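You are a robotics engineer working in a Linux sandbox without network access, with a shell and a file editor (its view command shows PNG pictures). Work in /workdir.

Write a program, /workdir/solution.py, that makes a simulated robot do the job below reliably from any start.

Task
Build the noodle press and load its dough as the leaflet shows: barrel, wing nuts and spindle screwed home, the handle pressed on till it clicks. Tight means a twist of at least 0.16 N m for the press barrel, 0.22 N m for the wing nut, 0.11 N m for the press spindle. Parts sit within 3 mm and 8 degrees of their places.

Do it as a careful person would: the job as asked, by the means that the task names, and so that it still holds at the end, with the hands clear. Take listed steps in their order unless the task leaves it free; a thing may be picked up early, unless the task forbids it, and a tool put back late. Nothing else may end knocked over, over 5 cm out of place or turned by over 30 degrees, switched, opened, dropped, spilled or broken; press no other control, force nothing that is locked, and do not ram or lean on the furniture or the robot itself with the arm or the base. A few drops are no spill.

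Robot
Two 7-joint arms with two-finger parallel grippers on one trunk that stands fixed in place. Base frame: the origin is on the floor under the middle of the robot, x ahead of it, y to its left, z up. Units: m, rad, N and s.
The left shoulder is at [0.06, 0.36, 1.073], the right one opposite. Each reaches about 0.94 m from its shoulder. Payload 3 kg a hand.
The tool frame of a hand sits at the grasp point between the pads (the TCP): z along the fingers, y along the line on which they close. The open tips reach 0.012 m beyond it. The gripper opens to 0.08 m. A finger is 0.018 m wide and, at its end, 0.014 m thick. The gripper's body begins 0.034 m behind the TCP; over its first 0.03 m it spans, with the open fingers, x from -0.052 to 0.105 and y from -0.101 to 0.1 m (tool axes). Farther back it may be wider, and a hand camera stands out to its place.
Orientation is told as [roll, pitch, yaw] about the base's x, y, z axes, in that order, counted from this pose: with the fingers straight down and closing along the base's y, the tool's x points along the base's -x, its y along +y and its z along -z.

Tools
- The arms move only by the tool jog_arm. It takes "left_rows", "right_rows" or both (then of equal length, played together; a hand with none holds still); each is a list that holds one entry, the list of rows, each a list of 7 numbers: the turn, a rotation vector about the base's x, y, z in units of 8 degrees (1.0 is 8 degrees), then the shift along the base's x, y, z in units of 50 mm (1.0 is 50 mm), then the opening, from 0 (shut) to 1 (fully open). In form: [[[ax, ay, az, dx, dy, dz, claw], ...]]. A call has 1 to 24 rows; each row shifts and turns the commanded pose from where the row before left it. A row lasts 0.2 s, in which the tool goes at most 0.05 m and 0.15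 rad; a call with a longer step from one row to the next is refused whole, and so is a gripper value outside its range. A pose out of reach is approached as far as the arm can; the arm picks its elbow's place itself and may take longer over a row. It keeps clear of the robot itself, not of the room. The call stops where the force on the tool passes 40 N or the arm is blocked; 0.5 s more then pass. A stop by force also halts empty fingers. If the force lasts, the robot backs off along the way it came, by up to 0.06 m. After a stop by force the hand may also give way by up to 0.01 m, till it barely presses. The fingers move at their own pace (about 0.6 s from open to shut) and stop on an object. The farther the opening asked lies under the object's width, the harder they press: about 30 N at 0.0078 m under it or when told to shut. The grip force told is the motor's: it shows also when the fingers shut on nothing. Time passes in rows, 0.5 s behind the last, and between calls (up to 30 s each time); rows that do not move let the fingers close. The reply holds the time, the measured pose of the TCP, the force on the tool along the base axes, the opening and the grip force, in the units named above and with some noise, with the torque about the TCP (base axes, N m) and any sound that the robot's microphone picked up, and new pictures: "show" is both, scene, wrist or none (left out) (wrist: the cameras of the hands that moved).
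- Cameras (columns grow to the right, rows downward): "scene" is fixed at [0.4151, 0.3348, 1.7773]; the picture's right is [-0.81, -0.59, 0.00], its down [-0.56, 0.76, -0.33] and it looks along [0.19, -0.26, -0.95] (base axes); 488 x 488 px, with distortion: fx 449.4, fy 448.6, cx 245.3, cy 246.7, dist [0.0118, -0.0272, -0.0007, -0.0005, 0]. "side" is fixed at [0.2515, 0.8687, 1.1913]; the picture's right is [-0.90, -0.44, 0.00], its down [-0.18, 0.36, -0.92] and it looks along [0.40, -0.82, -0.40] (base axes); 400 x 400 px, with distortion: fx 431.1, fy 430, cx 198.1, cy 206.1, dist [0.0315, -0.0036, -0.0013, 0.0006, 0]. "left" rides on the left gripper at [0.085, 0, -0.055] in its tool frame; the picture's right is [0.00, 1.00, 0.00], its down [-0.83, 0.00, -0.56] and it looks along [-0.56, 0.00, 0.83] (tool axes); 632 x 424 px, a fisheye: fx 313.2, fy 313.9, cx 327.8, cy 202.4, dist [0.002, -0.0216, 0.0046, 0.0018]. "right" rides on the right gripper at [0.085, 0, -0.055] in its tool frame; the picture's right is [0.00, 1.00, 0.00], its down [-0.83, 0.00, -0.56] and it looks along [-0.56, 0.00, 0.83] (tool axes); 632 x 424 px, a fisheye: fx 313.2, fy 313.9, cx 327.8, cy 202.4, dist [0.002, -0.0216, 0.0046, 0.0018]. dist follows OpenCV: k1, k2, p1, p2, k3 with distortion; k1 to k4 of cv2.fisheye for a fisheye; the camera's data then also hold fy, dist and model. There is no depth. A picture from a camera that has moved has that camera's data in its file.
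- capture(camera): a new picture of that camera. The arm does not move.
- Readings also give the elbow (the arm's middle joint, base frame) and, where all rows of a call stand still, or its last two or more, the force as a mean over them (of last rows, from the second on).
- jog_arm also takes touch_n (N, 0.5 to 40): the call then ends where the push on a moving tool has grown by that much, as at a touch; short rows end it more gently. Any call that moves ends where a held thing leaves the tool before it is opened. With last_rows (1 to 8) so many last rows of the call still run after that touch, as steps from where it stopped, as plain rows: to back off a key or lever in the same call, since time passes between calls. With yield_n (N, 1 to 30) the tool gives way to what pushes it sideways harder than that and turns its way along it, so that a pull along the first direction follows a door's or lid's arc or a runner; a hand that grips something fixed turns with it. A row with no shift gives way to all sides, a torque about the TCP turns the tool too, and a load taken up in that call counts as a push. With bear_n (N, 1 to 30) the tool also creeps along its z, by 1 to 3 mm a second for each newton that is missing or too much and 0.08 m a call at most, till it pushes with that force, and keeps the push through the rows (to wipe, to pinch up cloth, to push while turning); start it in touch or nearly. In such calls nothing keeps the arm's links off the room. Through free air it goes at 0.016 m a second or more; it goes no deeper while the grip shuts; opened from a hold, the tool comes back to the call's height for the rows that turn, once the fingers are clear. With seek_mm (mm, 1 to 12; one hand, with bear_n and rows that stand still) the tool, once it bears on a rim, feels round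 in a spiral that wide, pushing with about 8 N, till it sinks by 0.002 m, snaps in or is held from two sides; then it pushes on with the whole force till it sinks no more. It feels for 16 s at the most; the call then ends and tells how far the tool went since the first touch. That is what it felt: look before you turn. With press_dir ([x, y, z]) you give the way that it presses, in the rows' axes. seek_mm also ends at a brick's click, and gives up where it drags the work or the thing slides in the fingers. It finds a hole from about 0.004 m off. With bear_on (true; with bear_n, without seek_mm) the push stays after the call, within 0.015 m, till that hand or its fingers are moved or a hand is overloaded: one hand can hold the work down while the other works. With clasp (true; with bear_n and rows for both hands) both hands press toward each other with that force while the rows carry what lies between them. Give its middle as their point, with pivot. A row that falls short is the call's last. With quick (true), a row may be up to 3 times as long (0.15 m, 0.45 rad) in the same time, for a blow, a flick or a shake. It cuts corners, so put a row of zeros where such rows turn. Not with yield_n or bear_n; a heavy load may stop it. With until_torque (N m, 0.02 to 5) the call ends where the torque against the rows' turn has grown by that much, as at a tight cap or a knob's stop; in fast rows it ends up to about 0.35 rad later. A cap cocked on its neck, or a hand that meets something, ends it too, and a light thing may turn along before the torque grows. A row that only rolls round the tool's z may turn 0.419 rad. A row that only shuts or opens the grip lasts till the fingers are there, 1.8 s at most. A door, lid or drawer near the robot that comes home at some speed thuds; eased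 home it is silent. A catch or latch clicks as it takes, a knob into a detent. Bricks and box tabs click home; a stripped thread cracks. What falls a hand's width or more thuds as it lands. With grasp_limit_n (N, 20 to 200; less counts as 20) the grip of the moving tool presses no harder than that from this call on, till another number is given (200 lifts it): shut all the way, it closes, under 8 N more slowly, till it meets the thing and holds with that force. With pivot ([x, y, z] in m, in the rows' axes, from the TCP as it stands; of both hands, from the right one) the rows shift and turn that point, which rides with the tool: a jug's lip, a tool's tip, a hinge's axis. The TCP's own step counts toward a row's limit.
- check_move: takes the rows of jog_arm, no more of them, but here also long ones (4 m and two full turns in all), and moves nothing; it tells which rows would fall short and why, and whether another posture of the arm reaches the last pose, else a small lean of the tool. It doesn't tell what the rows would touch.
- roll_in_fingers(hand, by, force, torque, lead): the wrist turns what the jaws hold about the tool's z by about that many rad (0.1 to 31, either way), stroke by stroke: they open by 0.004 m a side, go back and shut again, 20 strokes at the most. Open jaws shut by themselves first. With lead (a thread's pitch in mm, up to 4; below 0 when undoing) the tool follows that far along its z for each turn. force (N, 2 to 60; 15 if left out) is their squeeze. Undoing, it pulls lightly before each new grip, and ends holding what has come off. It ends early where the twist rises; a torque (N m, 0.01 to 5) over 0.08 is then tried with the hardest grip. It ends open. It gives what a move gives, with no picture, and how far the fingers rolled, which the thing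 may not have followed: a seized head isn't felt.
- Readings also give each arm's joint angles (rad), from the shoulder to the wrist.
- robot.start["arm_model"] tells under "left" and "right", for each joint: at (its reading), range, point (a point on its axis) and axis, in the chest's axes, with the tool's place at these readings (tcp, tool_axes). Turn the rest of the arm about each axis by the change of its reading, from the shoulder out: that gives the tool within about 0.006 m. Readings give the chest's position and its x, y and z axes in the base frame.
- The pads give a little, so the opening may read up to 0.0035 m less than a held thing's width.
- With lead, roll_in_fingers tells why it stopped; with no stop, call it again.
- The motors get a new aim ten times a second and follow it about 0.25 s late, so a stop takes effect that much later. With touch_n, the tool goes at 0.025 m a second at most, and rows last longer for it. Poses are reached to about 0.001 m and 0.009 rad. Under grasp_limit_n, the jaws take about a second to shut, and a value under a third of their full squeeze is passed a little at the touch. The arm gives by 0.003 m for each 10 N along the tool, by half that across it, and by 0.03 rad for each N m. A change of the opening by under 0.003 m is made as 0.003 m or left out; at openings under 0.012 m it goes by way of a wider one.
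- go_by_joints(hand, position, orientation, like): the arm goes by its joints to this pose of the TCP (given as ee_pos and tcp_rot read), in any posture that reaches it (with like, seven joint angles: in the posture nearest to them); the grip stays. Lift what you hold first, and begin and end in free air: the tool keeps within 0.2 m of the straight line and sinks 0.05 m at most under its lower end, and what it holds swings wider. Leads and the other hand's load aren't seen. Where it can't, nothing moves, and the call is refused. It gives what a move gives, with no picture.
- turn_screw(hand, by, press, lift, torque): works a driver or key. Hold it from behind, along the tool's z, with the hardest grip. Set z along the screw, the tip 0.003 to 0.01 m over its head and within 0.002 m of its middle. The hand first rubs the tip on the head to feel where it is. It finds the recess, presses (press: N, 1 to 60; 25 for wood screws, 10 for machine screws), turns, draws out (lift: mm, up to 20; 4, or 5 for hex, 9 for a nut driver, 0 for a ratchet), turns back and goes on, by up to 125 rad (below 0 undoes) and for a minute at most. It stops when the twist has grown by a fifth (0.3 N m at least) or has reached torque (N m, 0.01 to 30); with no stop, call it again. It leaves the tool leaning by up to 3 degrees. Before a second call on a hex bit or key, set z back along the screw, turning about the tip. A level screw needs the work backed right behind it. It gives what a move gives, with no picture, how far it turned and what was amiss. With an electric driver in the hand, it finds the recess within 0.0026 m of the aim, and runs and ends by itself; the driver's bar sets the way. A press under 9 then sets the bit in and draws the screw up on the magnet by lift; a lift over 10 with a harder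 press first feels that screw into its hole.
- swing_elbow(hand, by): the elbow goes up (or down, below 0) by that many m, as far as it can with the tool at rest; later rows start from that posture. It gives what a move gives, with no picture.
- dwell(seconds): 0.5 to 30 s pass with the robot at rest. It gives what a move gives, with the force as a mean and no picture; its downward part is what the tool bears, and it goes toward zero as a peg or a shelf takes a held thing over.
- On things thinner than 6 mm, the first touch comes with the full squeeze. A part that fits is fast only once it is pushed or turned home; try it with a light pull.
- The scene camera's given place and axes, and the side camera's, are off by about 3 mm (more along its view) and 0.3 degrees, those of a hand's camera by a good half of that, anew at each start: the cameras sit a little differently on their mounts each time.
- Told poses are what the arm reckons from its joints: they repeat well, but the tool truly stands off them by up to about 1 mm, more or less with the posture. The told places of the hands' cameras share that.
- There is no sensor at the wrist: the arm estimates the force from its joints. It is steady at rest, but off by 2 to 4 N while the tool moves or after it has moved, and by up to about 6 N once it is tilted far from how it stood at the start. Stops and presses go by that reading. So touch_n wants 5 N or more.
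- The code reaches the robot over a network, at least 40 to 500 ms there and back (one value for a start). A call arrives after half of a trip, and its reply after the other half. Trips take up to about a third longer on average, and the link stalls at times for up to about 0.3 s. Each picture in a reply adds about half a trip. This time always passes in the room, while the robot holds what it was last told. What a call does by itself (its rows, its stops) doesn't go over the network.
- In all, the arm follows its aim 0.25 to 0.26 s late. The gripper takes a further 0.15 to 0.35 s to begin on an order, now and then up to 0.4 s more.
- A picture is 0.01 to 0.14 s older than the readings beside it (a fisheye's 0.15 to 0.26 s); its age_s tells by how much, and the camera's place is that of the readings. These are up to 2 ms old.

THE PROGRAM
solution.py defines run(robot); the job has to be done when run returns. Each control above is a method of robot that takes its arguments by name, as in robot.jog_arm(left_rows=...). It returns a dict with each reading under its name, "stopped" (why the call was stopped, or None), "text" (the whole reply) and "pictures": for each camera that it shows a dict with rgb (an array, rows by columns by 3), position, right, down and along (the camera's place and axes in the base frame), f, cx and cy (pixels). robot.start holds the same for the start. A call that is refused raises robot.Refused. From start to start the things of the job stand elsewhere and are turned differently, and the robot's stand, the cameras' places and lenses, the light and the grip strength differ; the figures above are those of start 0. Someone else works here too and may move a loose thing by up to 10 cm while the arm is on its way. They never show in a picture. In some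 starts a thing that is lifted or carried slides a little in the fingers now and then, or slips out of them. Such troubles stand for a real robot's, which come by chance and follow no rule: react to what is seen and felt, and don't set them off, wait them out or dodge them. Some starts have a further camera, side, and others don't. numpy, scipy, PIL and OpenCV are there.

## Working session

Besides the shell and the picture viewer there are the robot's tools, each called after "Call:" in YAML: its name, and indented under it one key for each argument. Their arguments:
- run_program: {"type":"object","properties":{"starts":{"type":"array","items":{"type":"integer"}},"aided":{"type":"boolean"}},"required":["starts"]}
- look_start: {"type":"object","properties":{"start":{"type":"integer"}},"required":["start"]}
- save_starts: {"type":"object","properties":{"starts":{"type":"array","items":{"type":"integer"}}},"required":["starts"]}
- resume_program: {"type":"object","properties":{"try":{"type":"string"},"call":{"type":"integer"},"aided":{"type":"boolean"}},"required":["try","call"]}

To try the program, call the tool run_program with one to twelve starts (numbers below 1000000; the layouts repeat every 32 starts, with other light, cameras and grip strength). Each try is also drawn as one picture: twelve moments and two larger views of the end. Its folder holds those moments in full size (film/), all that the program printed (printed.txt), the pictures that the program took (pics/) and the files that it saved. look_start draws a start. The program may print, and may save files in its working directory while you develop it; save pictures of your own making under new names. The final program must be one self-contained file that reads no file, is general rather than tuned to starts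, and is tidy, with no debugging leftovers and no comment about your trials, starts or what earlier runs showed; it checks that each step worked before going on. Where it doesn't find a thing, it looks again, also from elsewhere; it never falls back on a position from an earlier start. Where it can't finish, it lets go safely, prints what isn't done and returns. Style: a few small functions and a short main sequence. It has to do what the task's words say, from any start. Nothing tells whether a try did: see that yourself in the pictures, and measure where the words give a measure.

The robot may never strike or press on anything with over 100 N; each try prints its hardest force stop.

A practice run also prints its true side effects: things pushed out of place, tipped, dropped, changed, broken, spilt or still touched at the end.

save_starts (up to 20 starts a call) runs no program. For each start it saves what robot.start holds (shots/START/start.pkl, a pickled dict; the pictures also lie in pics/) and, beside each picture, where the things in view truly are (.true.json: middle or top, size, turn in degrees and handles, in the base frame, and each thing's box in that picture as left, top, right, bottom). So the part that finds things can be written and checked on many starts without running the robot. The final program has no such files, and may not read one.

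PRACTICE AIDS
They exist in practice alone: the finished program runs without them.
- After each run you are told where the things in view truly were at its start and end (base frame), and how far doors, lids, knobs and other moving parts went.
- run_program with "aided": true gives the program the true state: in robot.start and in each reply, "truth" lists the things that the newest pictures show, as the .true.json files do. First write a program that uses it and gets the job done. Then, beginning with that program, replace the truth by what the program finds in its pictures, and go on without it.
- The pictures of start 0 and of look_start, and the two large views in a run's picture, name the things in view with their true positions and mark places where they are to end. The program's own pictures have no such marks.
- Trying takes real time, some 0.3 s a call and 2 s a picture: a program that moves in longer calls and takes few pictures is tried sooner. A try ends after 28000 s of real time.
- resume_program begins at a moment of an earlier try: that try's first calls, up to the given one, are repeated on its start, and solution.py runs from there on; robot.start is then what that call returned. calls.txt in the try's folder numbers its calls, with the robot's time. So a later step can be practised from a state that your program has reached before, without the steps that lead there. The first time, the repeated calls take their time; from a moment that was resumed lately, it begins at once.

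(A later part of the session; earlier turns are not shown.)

```bash
cd /workdir; ls; ls runs | tail -12; wc -l src/*.py; cat solution.py | head -20
```

```text
dev
pics
runs
shots
solution.py
src
src_old_025
start0
view
037_start236
037_start237
037_start238
037_start239
038_start235
038_start240
038_start241
038_start244
038_start246
038_start249
038_start251
038_start252
  244 src/1_geometry.py
  106 src/2_parts.py
  275 src/3_vision.py
  132 src/4_arm.py
   88 src/5_plan.py
  503 src/6_job.py
 1348 total
import sys; sys.path.insert(0,'/workdir/dev')
import forced
def run(robot): forced.go(robot)
```

```bash
cd /workdir; cat src/1_geometry.py src/2_*.py
```

```text
"""Builds the noodle press and loads its dough, guided by the two hand cameras.

Each part is modelled as a few simple solids. Their outlines are matched to the pictures to find
the parts and to measure how they sit in the fingers; the solids also serve to choose free grips.
Poses are 4 x 4 matrices in the base frame, and a part's origin is the middle of its underside.
"""
from collections import namedtuple
from functools import lru_cache
from itertools import product

import cv2
import numpy as np
from numpy.linalg import inv, norm
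from scipy.spatial.transform import Rotation

DEG = np.pi / 180
TABLE = 0.74
UP = np.array([0.0, 0.0, 1.0])
FINGERS_DOWN = np.diag([-1.0, 1.0, -1.0])


class Trouble(Exception):
    """The job cannot go on."""


class Retry(Exception):
    """The step at hand has to be begun again."""


class StandMoved(Retry):
    """The stand has to be found again first."""


# ---------------------------------------------------------------- poses

def turn(vector):
    return Rotation.from_rotvec(vector).as_matrix()


def pose(point=(0, 0, 0), axes=np.eye(3)):
    T = np.eye(4)
    T[:3, :3], T[:3, 3] = axes, point
    return T


def nudge(six):
    return pose(six[:3], turn(six[3:]))


def upright(point, yaw=0.0):
    return pose(point, turn(UP * yaw))


def tool(point, yaw=0.0, pitch=0.0, roll=0.0):
    return pose(point, Rotation.from_euler('xyz', [roll, pitch, yaw]).as_matrix() @ FINGERS_DOWN)


def tool_angles(T):
    """Roll, pitch and yaw as the robot counts them."""
    return Rotation.from_matrix(T[:3, :3] @ FINGERS_DOWN).as_euler('xyz')


def raised(T, height):
    return pose(UP * height) @ T


def no_lower(T, z):
    return raised(T, max(0, z - T[2, 3]))


def apply(T, points):
    return np.asarray(points) @ T[:3, :3].T + T[:3, 3]


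def unit(v):
    return v / np.maximum(norm(v, axis=-1, keepdims=True), 1e-12)


def wrap(angle):
    return (angle + np.pi) % (2 * np.pi) - np.pi


def heading(T):
    return np.arctan2(T[1, 0], T[0, 0])


def tilt(T):
    return np.arccos(np.clip(T[2, 2], -1, 1))


def apart(A, B):
    """Level distance between two poses."""
    return norm((A - B)[:2, 3])


def twist(A, B):
    """The rotation vector that turns pose A into pose B."""
    return Rotation.from_matrix(B[:3, :3] @ A[:3, :3].T).as_rotvec()


def pivot(A, B):
    """A point on the upright axis about which pose A turns into pose B."""
    way = (B - A)[:3, 3] * [1, 1, 0]
    return A[:3, 3] + way / 2 + np.cross(UP, way) / (2 * np.tan(twist(A, B)[2] / 2))


def cheapest(options, extra):
    """Of (cost, choice) pairs, the one whose cost and extra(choice) together are least."""
    best = np.inf, None
    for cost, choice in sorted(options, key=lambda option: option[0]):
        if cost >= best[0]:
            break
        cost += extra(choice)
        if cost < best[0]:
            best = cost, choice
    return best


# ---------------------------------------------------------------- solids

def line(a, b, step):
    """Rows of point and direction along a straight edge."""
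    a, b = np.array(a, float), np.array(b, float)
    n = max(1, int(norm(b - a) / step))
    return np.c_[a + (b - a) * (np.arange(n)[:, None] + 0.5) / n, np.tile(unit(b - a), (n, 1))]


def slab(start, way, low, high):
    """Where rays enter and leave the space between two bounds."""
    way = np.where(abs(way) < 1e-9, 1e-9, way)
    a, b = (low - start) / way, (high - start) / way
    return np.minimum(a, b), np.maximum(a, b)


def chord(start, way, radius):
    """Where rays enter and leave a circle; in reverse order if they miss it."""
    length = np.maximum((way * way).sum(1), 1e-12)
    middle = -(start * way).sum(1) / length
    half = middle ** 2 - ((start * start).sum(1) - radius ** 2) / length
    half = np.sign(half) * np.sqrt(abs(half))
    return middle - half, middle + half


class Round(namedtuple('Round', 'r z0 z1 bore x edges', defaults=(0, 0, 'tisb'))):
    """An upright cylinder or tube. The edges that show: top, inner, sides, bottom."""

    def hides(self, start, way, margin):
        flat = start[:, :2] - [self.x, 0]
        a, b = chord(flat, way[:, :2], self.r + margin)
        c, d = slab(start[:, 2], way[:, 2], self.z0 - margin, self.z1 + margin)
        enter, leave = np.maximum(a, c).clip(0), np.minimum(b, d).clip(None, 1)
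        hit = (enter < leave) & (self.z1 > self.z0)
        if self.bore:
            a, b = chord(flat, way[:, :2], self.bore - margin)
            hit &= (enter < a) | (leave > b)
        return hit

    def distance(self, points):
        r, z = np.hypot(points[:, 0] - self.x, points[:, 1]), points[:, 2]
        return np.hypot(r - r.clip(self.bore, self.r), z - z.clip(self.z0, self.z1))

    def outline(self, eye, step):
        edges = []
        for key, r, z in (('t', self.r, self.z1), ('i', self.bore, self.z1), ('b', self.r, self.z0)):
            if key in self.edges and r:
                a = np.linspace(0, 2 * np.pi, max(24, int(2 * np.pi * r / step)), endpoint=False)
                cos, sin = np.cos(a), np.sin(a)
                edges.append(np.c_[self.x + r * cos, r * sin, z + 0 * a, -sin, cos, 0 * a])
        away = np.hypot(eye[0] - self.x, eye[1])
        if 's' in self.edges and away > 1.2 * self.r:
            for side in (-1, 1):
                a = np.arctan2(eye[1], eye[0] - self.x) + side * np.arccos(self.r / away)
                foot = [self.x + self.r * np.cos(a), self.r * np.sin(a)]
                edges.append(line([*foot, self.z0], [*foot, self.z1], step))
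        return edges


class Block(namedtuple('Block', 'half_x half_y z0 z1 x y edges', defaults=(0, 0, 'tsb'))):
    """A box. The edges that show: top, sides, bottom."""

    def bounds(self):
        return np.array([[self.x - self.half_x, self.y - self.half_y, self.z0],
                         [self.x + self.half_x, self.y + self.half_y, self.z1]])

    def hides(self, start, way, margin):
        low, high = self.bounds()
        a, b = slab(start, way, low - margin, high + margin)
        return a.max(1).clip(0) < b.min(1).clip(None, 1)

    def distance(self, points):
        return norm(points - points.clip(*self.bounds()), axis=1)

    def outline(self, eye, step):
        corners = [(self.x + i * self.half_x, self.y + j * self.half_y)
                   for i, j in ((1, 1), (-1, 1), (-1, -1), (1, -1))]
        return [line(p, q, step) for a, b in zip(corners, corners[1:] + corners[:1])
                for key, p, q in (('t', (*a, self.z1), (*b, self.z1)), ('b', (*a, self.z0), (*b, self.z0)),
                                  ('s', (*a, self.z0), (*a, self.z1))) if key in self.edges]


class Rod(namedtuple('Rod', 'r x0 x1 z')):
    """A cylinder that lies along x."""
    SWAP = np.array([[0, 0, -1.0], [0, 1, 0], [1, 0, 0]])

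    def stood(self):
        return Round(self.r, self.x0, self.x1, 0, -self.z, 's')

    def hides(self, start, way, margin):
        return self.stood().hides(start @ self.SWAP.T, way @ self.SWAP.T, margin)

    def distance(self, points):
        return self.stood().distance(points @ self.SWAP.T)

    def outline(self, eye, step):
        return [np.c_[edge[:, :3] @ self.SWAP, edge[:, 3:] @ self.SWAP]
                for edge in self.stood().outline(self.SWAP @ eye, step)]


def outline(shape, eye, step):
    return np.vstack([edge for solid in shape for edge in solid.outline(eye, step)])


@lru_cache(maxsize=None)
def skeleton(shape):
    """Points along the edges of a shape."""
    return outline(shape, np.ones(3), 0.004)[:, :3]


def distance(shape, T, points):
    local = apply(inv(T), points)
    return np.min([solid.distance(local) for solid in shape], axis=0)


def gap(shape, T, things):
    """The least room between a shape and any of the things, each a shape with its pose."""
    points = apply(T, skeleton(shape))
    return min([1.0] + [min(distance(other, at, points).min(), distance(shape, T, apply(at, skeleton(other))).min())
                        for other, at in things if apart(at, T) < 0.25])


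def pair(make, offset):
    return [make(-offset), make(offset)]


# ---------------------------------------------------------------- the parts and the hand

POST = 0.06
POST_TOP = 0.1837

# The first solid of each shape has the top face by which the part is recognised.
SHAPES = {
    'stand': (Block(0.0845, 0.0545, 0, 0.0098, edges='tb'), Round(0.0393, 0.0108, 0.0108, edges='t'),
              *pair(lambda x: Round(0.0079, 0.01, 0.0586, x=x), POST),
              *pair(lambda x: Round(0.0038, 0.0586, POST_TOP, x=x, edges='ts'), POST)),
    'cradle': (Block(0.075, 0.034, 0, 0.007), Round(0.0329, 0.007, 0.0186, 0.0295),
               Round(0.019, 0.007, 0.007, edges='t'),
               *pair(lambda x: Round(0.0046, 0.007, 0.007, x=x, edges='t'), POST)),
    'bridge': (Block(0.075, 0.015, 0, 0.0096), Round(0.0127, 0.0096, 0.0177, 0.0078),
               *pair(lambda x: Round(0.0046, 0.0096, 0.0096, x=x, edges='t'), POST)),
    'bowl': (Round(0.0446, 0.004, 0.036, 0.0435, edges='tsb'),),
    'barrel': (Round(0.027, 0.057, 0.0595, 0.0248, edges='ti'), Round(0.028, 0.043, 0.057, 0.0245, edges='s'),
               Round(0.0272, 0, 0.043, 0.0245, edges='sb')),
    'disc': (Round(0.0261, 0.001, 0.003, edges='t'),),
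    'piston': (Round(0.023, 0, 0.0106), Round(0.008, 0.0106, 0.0283)),
    'dough': (Round(0.021, 0.0044, 0.0197),),
    'spindle': (Round(0.0136, 0.048, 0.0613), Round(0.0054, 0, 0.048, edges='sb'),
                Round(0.0038, 0.0613, 0.0758, edges='ts')),
    'handle': (Round(0.0116, 0, 0.018, 0.0055), Rod(0.0082, 0.0245, 0.056, 0.0082),
               Rod(0.0082, -0.056, -0.0245, 0.0082)),
    'spacer': (Round(0.0089, 0, 0.09, 0.006),),
    'nut': (Round(0.0081, 0, 0.0108, 0.0041),
            *pair(lambda x: Block(0.0032, 0.0016, 0.008, 0.0196, x, edges='t'), 0.0142)),
}
RESTS = {'spindle': (Round(0.016, 0, 0.025),), 'spacer': (Round(0.004, 0, 0.025),)}
PLATES = ('cradle', 'bridge')
WINGED = ('nut', 'handle')
LOOSE_FITS = ('bowl', 'disc', 'dough', 'piston', 'spacer')

# Colours as log(red / green) and log(blue / green), and how far they may stray.
TEAL, BRASS, PALE, STEEL = (-0.22, -0.16, 0.13), (0.3, -0.85, 0.3), (0.03, -0.08, 0.12), (0.08, -0.12, 0.2)

# How a part looks: its colour, the score of a good match, and the heights over the table at which to seek it.
Look = namedtuple('Look', 'colour good rests', defaults=((0.004,),))
LOOKS = {
    'stand': Look(TEAL, 1.5, (0,)), 'cradle': Look(TEAL, 1.55, (0.002, 0.012)),
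    'bridge': Look(TEAL, 1.47, (0.002, 0.012)), 'bowl': Look(STEEL, 1.8), 'barrel': Look((0.15, -0.5, 0.35), 1.85),
    'disc': Look(BRASS, 2.15, (0.013, 0.003)), 'piston': Look(BRASS, 1.7), 'dough': Look(PALE, 1.95),
    'spindle': Look(STEEL, 1.75), 'handle': Look(STEEL, 1.85), 'spacer': Look(STEEL, 1.65), 'nut': Look(BRASS, 1.65),
}

# How a part is gripped: the fingertips' height over its underside, its width there, the opening for
# coming and going, and how far beside its middle.
Grip = namedtuple('Grip', 'tip width opening aside', defaults=(0,))
GRIPS = {
    'bowl': Grip(0.016, 0.0032, 0.024, -0.044), 'cradle': Grip(0.0095, 0.065, 0.08),
    'disc': Grip(-0.001, 0.051, 0.066), 'barrel': Grip(0.045, 0.056, 0.068), 'dough': Grip(0.009, 0.039, 0.056),
    'piston': Grip(0.015, 0.0175, 0.03), 'spacer': Grip(0.076, 0.0175, 0.032), 'bridge': Grip(0.011, 0.0245, 0.04),
    'nut': Grip(0.005, 0.016, 0.03), 'spindle': Grip(0.05, 0.0267, 0.04), 'handle': Grip(0.003, 0.0235, 0.038),
}
BY_THE_WINGS = Grip(0.005, 0.0348, 0.046)

# A thread: its pitch, the turns till it is home, the twist asked for, a stroke and the opening between strokes.
Thread = namedtuple('Thread', 'pitch turns twist stroke opening')
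THREADS = {
    'barrel': Thread(0.0025, 2.0, 0.16, 76 * DEG, 0.066),
    'nut': Thread(0.00125, 5.8, 0.22, 180 * DEG, 0.046),
    'spindle': Thread(0.00175, 5.9, 0.11, 260 * DEG, 0.038),
}

# The leaflet's steps: the part, its place along the stand, the heights of its underside where it meets
# the press, where the hand has brought it home and where it ends, and the part that it is centred on.
Step = namedtuple('Step', 'name kind x entry stop seat on', defaults=(None,))
STEPS = (
    Step('bowl on its ring', 'bowl', 0, 0.02, 0.012, 0.012),
    Step('cradle over the posts', 'cradle', 0, POST_TOP, 0.06, 0.06),
    Step('disc in the cradle', 'disc', 0, 0.085, 0.084, 0.068, 'cradle'),
    Step('barrel screwed in', 'barrel', 0, 0.08, 0.077, 0.072, 'cradle'),
    Step('first lump of dough', 'dough', 0, 0.132, 0.125, 0.072, 'barrel'),
    Step('second lump of dough', 'dough', 0, 0.132, 0.125, 0.096, 'barrel'),
    Step('piston on the dough', 'piston', 0, 0.132, 0.121, 0.12, 'barrel'),
    Step('first spacer', 'spacer', -POST, POST_TOP, 0.068, 0.068),
    Step('second spacer', 'spacer', POST, POST_TOP, 0.068, 0.068),
    Step('bridge over the posts', 'bridge', 0, POST_TOP, 0.158, 0.158),
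    Step('first wing nut screwed on', 'nut', -POST, POST_TOP, 0.175, 0.168),
    Step('second wing nut screwed on', 'nut', POST, POST_TOP, 0.175, 0.168),
    Step('spindle screwed in', 'spindle', 0, 0.176, 0.16, 0.15, 'bridge'),
    Step('handle pressed on', 'handle', 0, 0.226, 0.213, 0.212, 'spindle'),
)

# The hand in the tool frame: body, side box, camera with its stalk, and wrist.
PALM = (Block(0.022, 0.102, -0.105, -0.034),)
BODY = (Block(0.027, 0.102, -0.105, -0.034), Block(0.012, 0.016, -0.078, -0.04, -0.04),
        Block(0.019, 0.013, -0.08, -0.045, 0.091), Block(0.025, 0.006, -0.11, -0.068, 0.05), Round(0.046, -0.2, -0.105))


def fingers(opening):
    return (*pair(lambda y: Block(0.0095, 0.0075, -0.012, 0.012, 0, y), opening / 2 + 0.007),
            *pair(lambda y: Block(0.0105, 0.013, -0.034, -0.008, 0, y), opening / 2 + 0.013))


class Part:
    def __init__(self, kind, T):
        self.kind, self.shape, self.pose = kind, SHAPES[kind], T
        self.mounted = kind == 'stand'

    def grip(self, hold):
        """The grip that goes with the part's pose in the tool frame."""
        return BY_THE_WINGS if self.kind == 'nut' and abs(hold[1, 0]) > 0.75 else GRIPS[self.kind]
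```

```bash
cd /workdir; cat src/3_*.py src/4_*.py
```

```text
# ---------------------------------------------------------------- seeing

class View:
    """A picture from a hand's fisheye camera."""

    def __init__(self, picture, hand, mount):
        self.picture, self.hand = picture, hand
        u, _, vt = np.linalg.svd(np.array([picture['right'], picture['down'], picture['along']]).T)
        self.told = pose(picture['position'], u @ vt)
        self.image = cv2.GaussianBlur(picture['rgb'].astype(np.float32), (0, 0), 0.6)
        self.remount(mount)

    def remount(self, error):
        self.pose = self.told @ nudge(error)
        self.eye = self.pose[:3, 3]

    def project(self, points):
        lens, q = self.picture, (points - self.eye) @ self.pose[:3, :3]
        r = np.maximum(np.hypot(q[..., 0], q[..., 1]), 1e-12)
        angle = np.arctan2(r, q[..., 2])
        scale = angle * np.polyval([*lens['dist'][::-1], 1], angle ** 2) / r
        return q[..., :2] * scale[..., None] * [lens['f'], lens['fy']] + [lens['cx'] - 0.5, lens['cy'] - 0.5]

    def sample(self, pixels):
        return cv2.remap(self.image, pixels.astype(np.float32), None, cv2.INTER_CUBIC,
                         borderMode=cv2.BORDER_REPLICATE)

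    def sees(self, points, things=()):
        """Which points lie in the picture, hidden neither by the hand nor by the things."""
        pixels, size = self.project(points), np.array(self.image.shape[1::-1])
        seen = ((pixels > 5) & (pixels < size - 6)).all(1) & (norm(pixels - size / 2, axis=1) < 310)
        for (shape, T), margin in [(self.hand, 0.001)] + [(thing, -0.0002) for thing in things]:
            start = apply(inv(T), points)
            way = apply(inv(T), self.eye) - start
            for solid in shape:
                seen &= ~solid.hides(start, way, margin)
        return seen

    def outline(self, shape, T, others):
        edges = outline(shape, apply(inv(T), self.eye), max(0.0012, norm(T[:3, 3] - self.eye) / 110))
        return edges[self.sees(apply(T, edges[:, :3]), [(shape, T), *others])]

    def match(self, edges, T, reach):
        """For each outline point: the nearest edge in the picture, its normal and its weight."""
        points = apply(T, edges[:, :3])
        pixels = self.project(points)
        along = unit(self.project(points + edges[:, 3:] @ T[:3, :3].T * 1e-4) - pixels)
        normal = along[:, ::-1] * [1, -1]
        steps = np.arange(-2 * np.ceil(2.5 * reach + 1), 2 * np.ceil(2.5 * reach + 1) + 1) / 2
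        across = pixels[:, None] + normal[:, None] * steps[:, None]
        profile = sum(self.sample(across + along[:, None] * k) for k in (-1, 0, 1)) / 3
        slope = norm(profile[:, 2:] - profile[:, :-2], axis=2)
        before, peak, after, steps = slope[:, :-2], slope[:, 1:-1], slope[:, 2:], steps[2:-2]
        peak = np.where((peak >= after) & (peak > before), peak, 0)
        best = np.arange(len(edges)), (peak / (peak + 10) * np.exp(-0.5 * (steps / reach) ** 2)).argmax(1)
        bend = np.minimum((before - 2 * peak + after)[best], -1e-6)
        offset = steps[best[1]] + 0.25 * (before - after)[best] / bend * (peak[best] > 0)
        return pixels + normal * offset[:, None], normal, np.clip((peak[best] - 2.5) / 12, 0, 1)


def adjust(shape, views, place, slack, others=(), start=3):
    """Finds the numbers x, each within about its slack, for which the shape at place(x) fits the
    views best. Returns them with the share of the outline that lies on edges."""
    slack = np.asarray(slack, float)
    x, free = np.zeros(len(slack)), np.flatnonzero(slack)
    prior = 1 / slack[free] ** 2
    for reach in [r for r in (12, 8, 6, 4, 3, 2, 1.5, 1, 1) if r <= start]:
        T = place(x)
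        shown = [(view, view.outline(shape, T, others)) for view in views]
        shown = [(view, edges, *view.match(edges, T, reach)) for view, edges in shown if len(edges) > 8]
        if not shown:
            return x, 0.0

        def misses(trial):
            at = place(trial)
            return np.concatenate([((view.project(apply(at, edges[:, :3])) - found) * normal).sum(1)
                                   for view, edges, found, normal, _ in shown])

        weight, miss = np.concatenate([each[-1] for each in shown]), misses(x)
        slope = np.array([(misses(x + 1e-6 * np.eye(len(x))[i]) - miss) / 1e-6 for i in free]).T
        change = np.zeros(len(free))
        for _ in range(5):
            trust = weight / (1 + ((miss + slope @ change) / (0.5 * reach)) ** 2)
            change = -np.linalg.solve(slope.T @ (slope * trust[:, None]) + np.diag(prior),
                                      slope.T @ (trust * miss) + prior * x[free])
        x[free] += change
    place(x)
    return x, float(np.mean(np.minimum(1, 2 * weight) * np.exp(-0.5 * ((miss + slope @ change) / 0.6) ** 2)))


def fit(shape, T, views, slack, others=(), start=3, about=None):
    """Refines a pose; slack is along and about the axes of the frame `about`, or the part's own."""
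    frame = T if about is None else about
    back = inv(frame) @ T
    x, score = adjust(shape, views, lambda trial: frame @ nudge(trial) @ back, slack, others, start)
    return frame @ nudge(x) @ back, score


def best_of(fits):
    return max(fits, key=lambda each: each[1])


def search(shape, T, views, slack, others=(), start=4, about=None):
    """Like fit, but begins anew a slack's width to each side as long as the match is poor."""
    best = fit(shape, T, views, slack, others, start, about)
    for six in [share * row for size in (1, 0.5) for row in np.diag(slack) if row.any() for share in (size, -size)]:
        if best[1] > 0.55:
            break
        frame = best[0] if about is None else about
        beside = frame @ nudge(six) @ inv(frame) @ best[0]
        best = best_of([best, fit(shape, beside, views, slack, others, start, about)])
    return best


def likeness(image, colour):
    logs = np.log(image.clip(0) + 6)
    red, blue, spread = colour
    off = (logs[..., 0] - logs[..., 1] - red) ** 2 + (logs[..., 2] - logs[..., 1] - blue) ** 2
    return np.exp(-0.5 * off / spread ** 2)


class Plan:
    """The workplace as seen from above, on a grid whose rows run along x."""
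    CELL, COARSE = 0.0015, 8

    def __init__(self, views, behind=(0.1, 0.48), ahead=(0.42, 0.48)):
        self.views = views
        eyes = np.array([view.eye[:2] for view in views])
        self.corner = eyes.min(0) - behind
        self.count = ((eyes.max(0) + ahead - self.corner) / self.CELL // self.COARSE).astype(int)

    def point(self, cell):
        return self.corner + np.asarray(cell) * self.CELL

    def layers(self, z):
        """Each view laid on the level plane at z, with how well it sees each cell."""
        nodes = self.point(np.indices(self.count).transpose(1, 2, 0) * self.COARSE + (self.COARSE - 1) / 2)
        nodes = np.dstack([nodes, np.full(self.count, z)])
        size = tuple(self.count[::-1] * self.COARSE)
        for view in self.views:
            weight = view.sees(nodes.reshape(-1, 3)).reshape(self.count) * unit(view.eye - nodes)[..., 2] ** 6
            yield view.sample(cv2.resize(view.project(nodes), size)), cv2.resize(weight, size)

    def features(self, z, colours):
        """Edge direction as a doubled angle (two channels) and likeness to a colour, given for each view."""
        total, weights = 0, 0.03
        for (image, weight), colour in zip(self.layers(z), colours):
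            gx, gy = cv2.Sobel(image, -1, 0, 1), cv2.Sobel(image, -1, 1, 0)
            edge = np.dstack([np.einsum('ijk,ijk->ij', gx - gy, gx + gy), np.einsum('ijk,ijk->ij', gx, 2 * gy)])
            edge /= np.hypot(edge[..., :1], edge[..., 1:]) + 60 ** 2
            total = total + np.dstack([edge, likeness(image, colour)]) * weight[..., None]
            weights = weights + weight[..., None]
        return cv2.GaussianBlur((total / weights).astype(np.float32), (0, 0), 0.8)

    def stencil(self, shape, yaw):
        """The features that the shape's face would show."""
        face, T = shape[0], upright((0, 0, 0), yaw)
        edges = outline(shape, UP, self.CELL / 2)
        edges = edges[(abs(edges[:, 2] - face.z1) < 0.0011) & (edges[:, 5] == 0)]
        half = int(norm(edges[:, :2], axis=1).max() / self.CELL) + 2
        cells = np.round(apply(T, edges[:, :3])[:, :2] / self.CELL).astype(int) + half
        doubled = 2 * (np.arctan2(edges[:, 4], edges[:, 3]) + yaw + np.pi / 2)
        stencil = np.zeros((2 * half + 1, 2 * half + 1, 3), np.float32)
        np.add.at(stencil, tuple(cells.T), np.c_[np.cos(doubled), np.sin(doubled), 0 * doubled] / len(edges))
        grid = (np.indices(stencil.shape[:2]).reshape(2, -1).T - half) * self.CELL
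        inside = distance([face], T, np.c_[grid, np.full(len(grid), face.z1)]) < 0.0004
        stencil[..., 2] = 0.5 * inside.reshape(stencil.shape[:2]) / inside.sum()
        return stencil

    def guesses(self, kind, count):
        """The poses at which the plan looks most like the part."""
        shape, peaks = SHAPES[kind], []
        yaws = np.arange(0, np.pi, 7.5 * DEG) if isinstance(shape[0], Block) else [0]
        for rest in LOOKS[kind].rests:
            features = self.features(TABLE + rest + shape[0].z1, [LOOKS[kind].colour] * len(self.views))
            for yaw in yaws:
                stencil = self.stencil(shape, yaw)
                scores = cv2.matchTemplate(features, stencil, cv2.TM_CCORR)
                for _ in range(count):
                    _, score, _, (column, row) = cv2.minMaxLoc(scores)
                    point = self.point(np.array([row, column]) + len(stencil) // 2)
                    peaks.append((score, upright((*point, TABLE + rest), yaw)))
                    cv2.circle(scores, (column, row), 14, 0, -1)
        best = []
        for score, T in sorted(peaks, key=lambda peak: -peak[0]):
            if len(best) < count and all(apart(T, other) > 0.02 for _, other in best):
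                best.append((score, T))
        return best


class Table:
    """Tells where the table top is bare: behind its front edge, and coloured as it is around the stand."""

    def __init__(self, plans, stand):
        self.plan, colours = Plan([view for plan in plans for view in plan.views]), []
        around = apply(stand, outline([Block(0.105, 0.075, 0, 0, edges='t')], UP, 0.004)[:, :3])
        for plan in plans:
            seen = np.vstack([view.sample(view.project(around)[None])[0][view.sees(around)] for view in plan.views])
            red, green, blue = np.log(np.median(seen, axis=0) + 6)
            colours += [(red - green, blue - green, 0.15)] * len(plan.views)
        features = self.plan.features(TABLE, colours)
        bare = cv2.morphologyEx((features[..., 2] > 0.45).astype(np.uint8), cv2.MORPH_CLOSE, np.ones((3, 3)))
        edges = np.median(features[:self.cells(around)[:, 0].min(), :, 0], axis=1)
        bare[:max(np.flatnonzero(edges > 0.35), default=0)] = 0
        self.bare = np.pad(bare[1:-1, 1:-1], 1)

    def cells(self, points):
        cells = np.round((points[:, :2] - self.plan.corner) / Plan.CELL).astype(int)
        return cells.clip(0, self.plan.count * Plan.COARSE - 1)

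    def room(self, lifted=()):
        """A function for the distance from points to anything but bare table, once the parts are lifted."""
        bare = self.bare.copy()
        for part in lifted:
            hull = cv2.convexHull(self.cells(apply(part.pose, skeleton(part.shape[:1])))[:, ::-1].astype(np.int32))
            cv2.fillConvexPoly(bare, hull, 1)
            cv2.polylines(bare, [hull], True, 1, 13)
        rooms = cv2.distanceTransform(bare, cv2.DIST_L2, 3) * Plan.CELL
        return lambda points: rooms[tuple(self.cells(points).T)].min()


def refine(kind, T, views, others=(), method=fit):
    """Fits a loose part to the views. Plates may lie aslant on a tray's rim; the rest keep their level."""
    aslant = (0.004, 0.12, 0.08) if kind in PLATES else (0, 0, 0)
    yaw = 0.1 if kind in ('stand', *PLATES, *WINGED) else 0
    return method(SHAPES[kind], T, views, (0.005, 0.005, *aslant, yaw), others, 4)


def refine_level(kind, T, views, others):
    """Fits a loose part on whichever level suits the views best: table, tray or rest."""
    tries = []
    for rest in (0, 0.004, 0.013):
        sight = T[:3, 3] - views[0].eye
        tries.append(refine(kind, pose(sight * (TABLE + rest - T[2, 3]) / sight[2]) @ T, views, others))
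    return max(tries, key=lambda each: each[1] + 0.05 * (abs(each[0][2, 3] - T[2, 3]) < 0.001))


def refine_turned(kind, T, views, others=()):
    """Fits a loose part, also trying the turns that its top face does not tell."""
    starts = [T]
    if kind in PLATES:
        for roll, yaw in product((0, -0.48, 0.48), (0, -0.06, 0.06)):
            flat = no_lower(upright(T[:3, 3], heading(T) + yaw), TABLE + 0.012 * abs(roll))
            starts.append(flat @ pose(axes=turn([roll, 0, 0])))
    if kind in WINGED:
        starts += [T @ upright((0, 0, 0), yaw) for yaw in np.arange(1, 9) * 20 * DEG]
    return best_of(refine(kind, start, views, others) for start in starts)


def vacant(T, things):
    point = apply(T, [[0, 0, 0.005]])
    return all(apart(T, at) > 0.025 and distance(shape, at, point)[0] > 0.005 for shape, at in things)


def sightings(kind, plan, known, least):
    """Where two views show a part of this kind, away from the known things, each with a score near 1 if it is good."""
    for look, guess in plan.guesses(kind, 7):
        views = [view for view in plan.views if view.sees(apply(guess, [UP * SHAPES[kind][0].z1]))[0]]
        if len(views) > 1 and look / LOOKS[kind].good > least - 0.38 and vacant(guess, known):
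            T, score = refine_turned(kind, guess, sorted(views, key=lambda view: apart(view.pose, guess))[:2])
            if apart(T, guess) < 0.02:
                yield (look + score) / LOOKS[kind].good, kind, T


def recognise(kinds, plans, known, least):
    """Finds parts of these kinds that score at least so much, the best matches first, no two in one place."""
    missing, found = list(kinds), []
    seen = [each for kind in sorted(set(kinds)) for plan in plans for each in sightings(kind, plan, known, least)]
    for score, kind, T in sorted(seen, key=lambda each: -each[0]):
        if score > least and kind in missing and vacant(T, known + [(part.shape, part.pose) for part in found]):
            missing.remove(kind)
            found.append(Part(kind, T))
    return found


# ---------------------------------------------------------------- moving

class Arm:
    """One arm. It is kept in an upright plane through its shoulder, the elbow up."""
    UPPER, LOWER, REACH = 0.3266, 0.3928, 0.713

    def __init__(self, robot, name):
        self.robot, self.name, self.side = robot, name, 1 if name == 'left' else -1
        self.shoulder = np.array([0.06, 0.36 * self.side, 1.073])
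        self.home = tool((0.42, 0.04 + 0.37 * self.side, 1.05))
        self.reply, self.opening, self.mount = robot.start, 0.08, np.zeros(6)
        self.aimed, self.part, self.hold, self.clicked = self.now, None, None, False

    def read(self, key):
        return np.array(self.reply[f'{self.name}_{key}'])

    @property
    def now(self):
        return tool(self.read('ee_pos'), *self.read('tcp_rot')[::-1])

    @property
    def yaw(self):
        return tool_angles(self.now)[2]

    @property
    def width(self):
        return float(self.read('gripper_width'))

    def wrist(self, T):
        """The wrist's bearing from the shoulder, how far out it is and how far up."""
        axis = T[:3, 2]
        point = T[:3, 3] - 0.207 * axis - self.shoulder
        out = point * [1, 1, 0]
        point -= 0.088 * unit(out - (out @ axis) * axis)
        return np.arctan2(point[1], point[0]), np.hypot(*point[:2]), point[2]

    def stretch(self, T):
        return np.hypot(*self.wrist(T)[1:])

    def roll(self, T):
        """The last joint's angle, which is 0 with the camera toward the shoulder."""
        return wrap(self.side * (tool_angles(T)[2] - self.wrist(T)[0]) + 0.785) - 0.785

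    def easy(self, T, aside=0):
        """The upright tool pose at T that suits the arm best, or turned aside from that."""
        return tool(T[:3, 3], self.wrist(tool(T[:3, 3]))[0] - 0.2 * self.side + aside)

    def strain(self, T):
        """0 for an easy pose, more toward the arm's limits, infinite beyond them."""
        if T[2, 2] > -np.cos(37 * DEG) or self.stretch(T) > self.REACH or not -3.45 < self.roll(T) < 1.85:
            return np.inf
        return 25 * max(0, self.stretch(T) - 0.695) + 0.1 * abs(self.roll(T) + 0.2)

    def posture(self, T):
        bearing, out, up = self.wrist(T)
        a, b, d = self.UPPER, self.LOWER, np.hypot(out, up)
        shoulder = np.arctan2(out, up) - np.arccos(min(1, (a * a + d * d - b * b) / (2 * a * d))) - 0.2554
        elbow = np.arctan2(out, up) + np.arccos(min(1, (b * b + d * d - a * a) / (2 * b * d))) + 0.2116 - shoulder
        return [-self.side * bearing, shoulder, 0, elbow, 0, np.pi - shoulder - elbow, self.roll(T)]

    def drawn_in(self, T):
        """The pose, brought toward the shoulder as far as it takes to reach it."""
        inward = pose(0.003 * unit((self.shoulder - T[:3, 3]) * [1, 1, 0]))
        while self.stretch(T) > 0.708:
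            T = inward @ T
        return T

    def rows(self, shift=(0, 0, 0), spin=(0, 0, 0), count=1):
        row = [*np.divide(spin, 8 * DEG * count), *np.divide(shift, 0.05 * count), self.opening / 0.08]
        return [[float(value) for value in row]] * count

    def note(self, reply, rows=()):
        """Takes the reply to some rows. The hand scatters about the commanded pose, so further moves
        start from that one, mended by a share of what was read."""
        self.reply, T = reply, self.aimed
        self.clicked |= any(sound in str(reply.get('heard')) for sound in ('snap', 'click'))
        for row in np.array(rows):
            T = pose(T[:3, 3] + 0.05 * row[3:6], turn(8 * DEG * row[:3]) @ T[:3, :3])
        miss, spin = (self.now - T)[:3, 3], twist(T, self.now)
        share = 1 if reply['stopped'] or norm(miss) > 0.0016 or norm(spin) > 0.02 else 0.25
        self.aimed = pose(T[:3, 3] + share * miss, turn(share * spin) @ T[:3, :3])

    def jog(self, rows, **options):
        """Plays the rows; tells whether they ran to their end."""
        for first in range(0, len(rows), 24):
            some = rows[first:first + 24]
            self.note(self.robot.jog_arm(**{f'{self.name}_rows': [some]}, **options), some)
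            if self.reply['stopped']:
                return False
        return True

    def path(self, *legs):
        """Rows through the legs, each a pose and the step by which to go there."""
        rows, at = [], self.aimed
        for goal, step in legs:
            shift, spin = (goal - at)[:3, 3], twist(at, goal)
            rows += self.rows(shift, spin, int(max(norm(shift) / step, norm(spin) / 0.12)) + 1)
            at = goal
        return rows

    def move(self, *legs, rest=2):
        return self.jog(self.path(*legs) + self.rows() * rest)

    def feel(self, *legs):
        """Moves and stops at a touch; tells whether the way was free."""
        return self.jog(self.path(*legs), touch_n=6)

    def grip(self, opening, rows=2):
        self.opening = opening
        if not self.jog(self.rows() * rows):
            self.jog(self.rows() * rows)

    def travel(self, goal):
        """Goes by the joints, through free air."""
        reply = self.robot.go_by_joints(
            hand=self.name, position=goal[:3, 3].tolist(), orientation=tool_angles(goal).tolist(),
            like=[float(angle) for angle in self.posture(goal)])
        self.aimed = goal
        self.note(reply)

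    def look(self):
        picture = self.robot.capture(camera=self.name)['pictures'][self.name]
        return View(picture, (fingers(self.width) + PALM, self.now), self.mount)

    def holds(self, force=0.3):
        """Whether the fingers are on the part; a faint grip is read a second time."""
        if self.read('grip_force') < force:
            self.grip(self.opening)
        width = self.part.grip(self.hold).width
        return abs(self.width - width) < min(0.012, 0.7 * width) and self.read('grip_force') >= force
```

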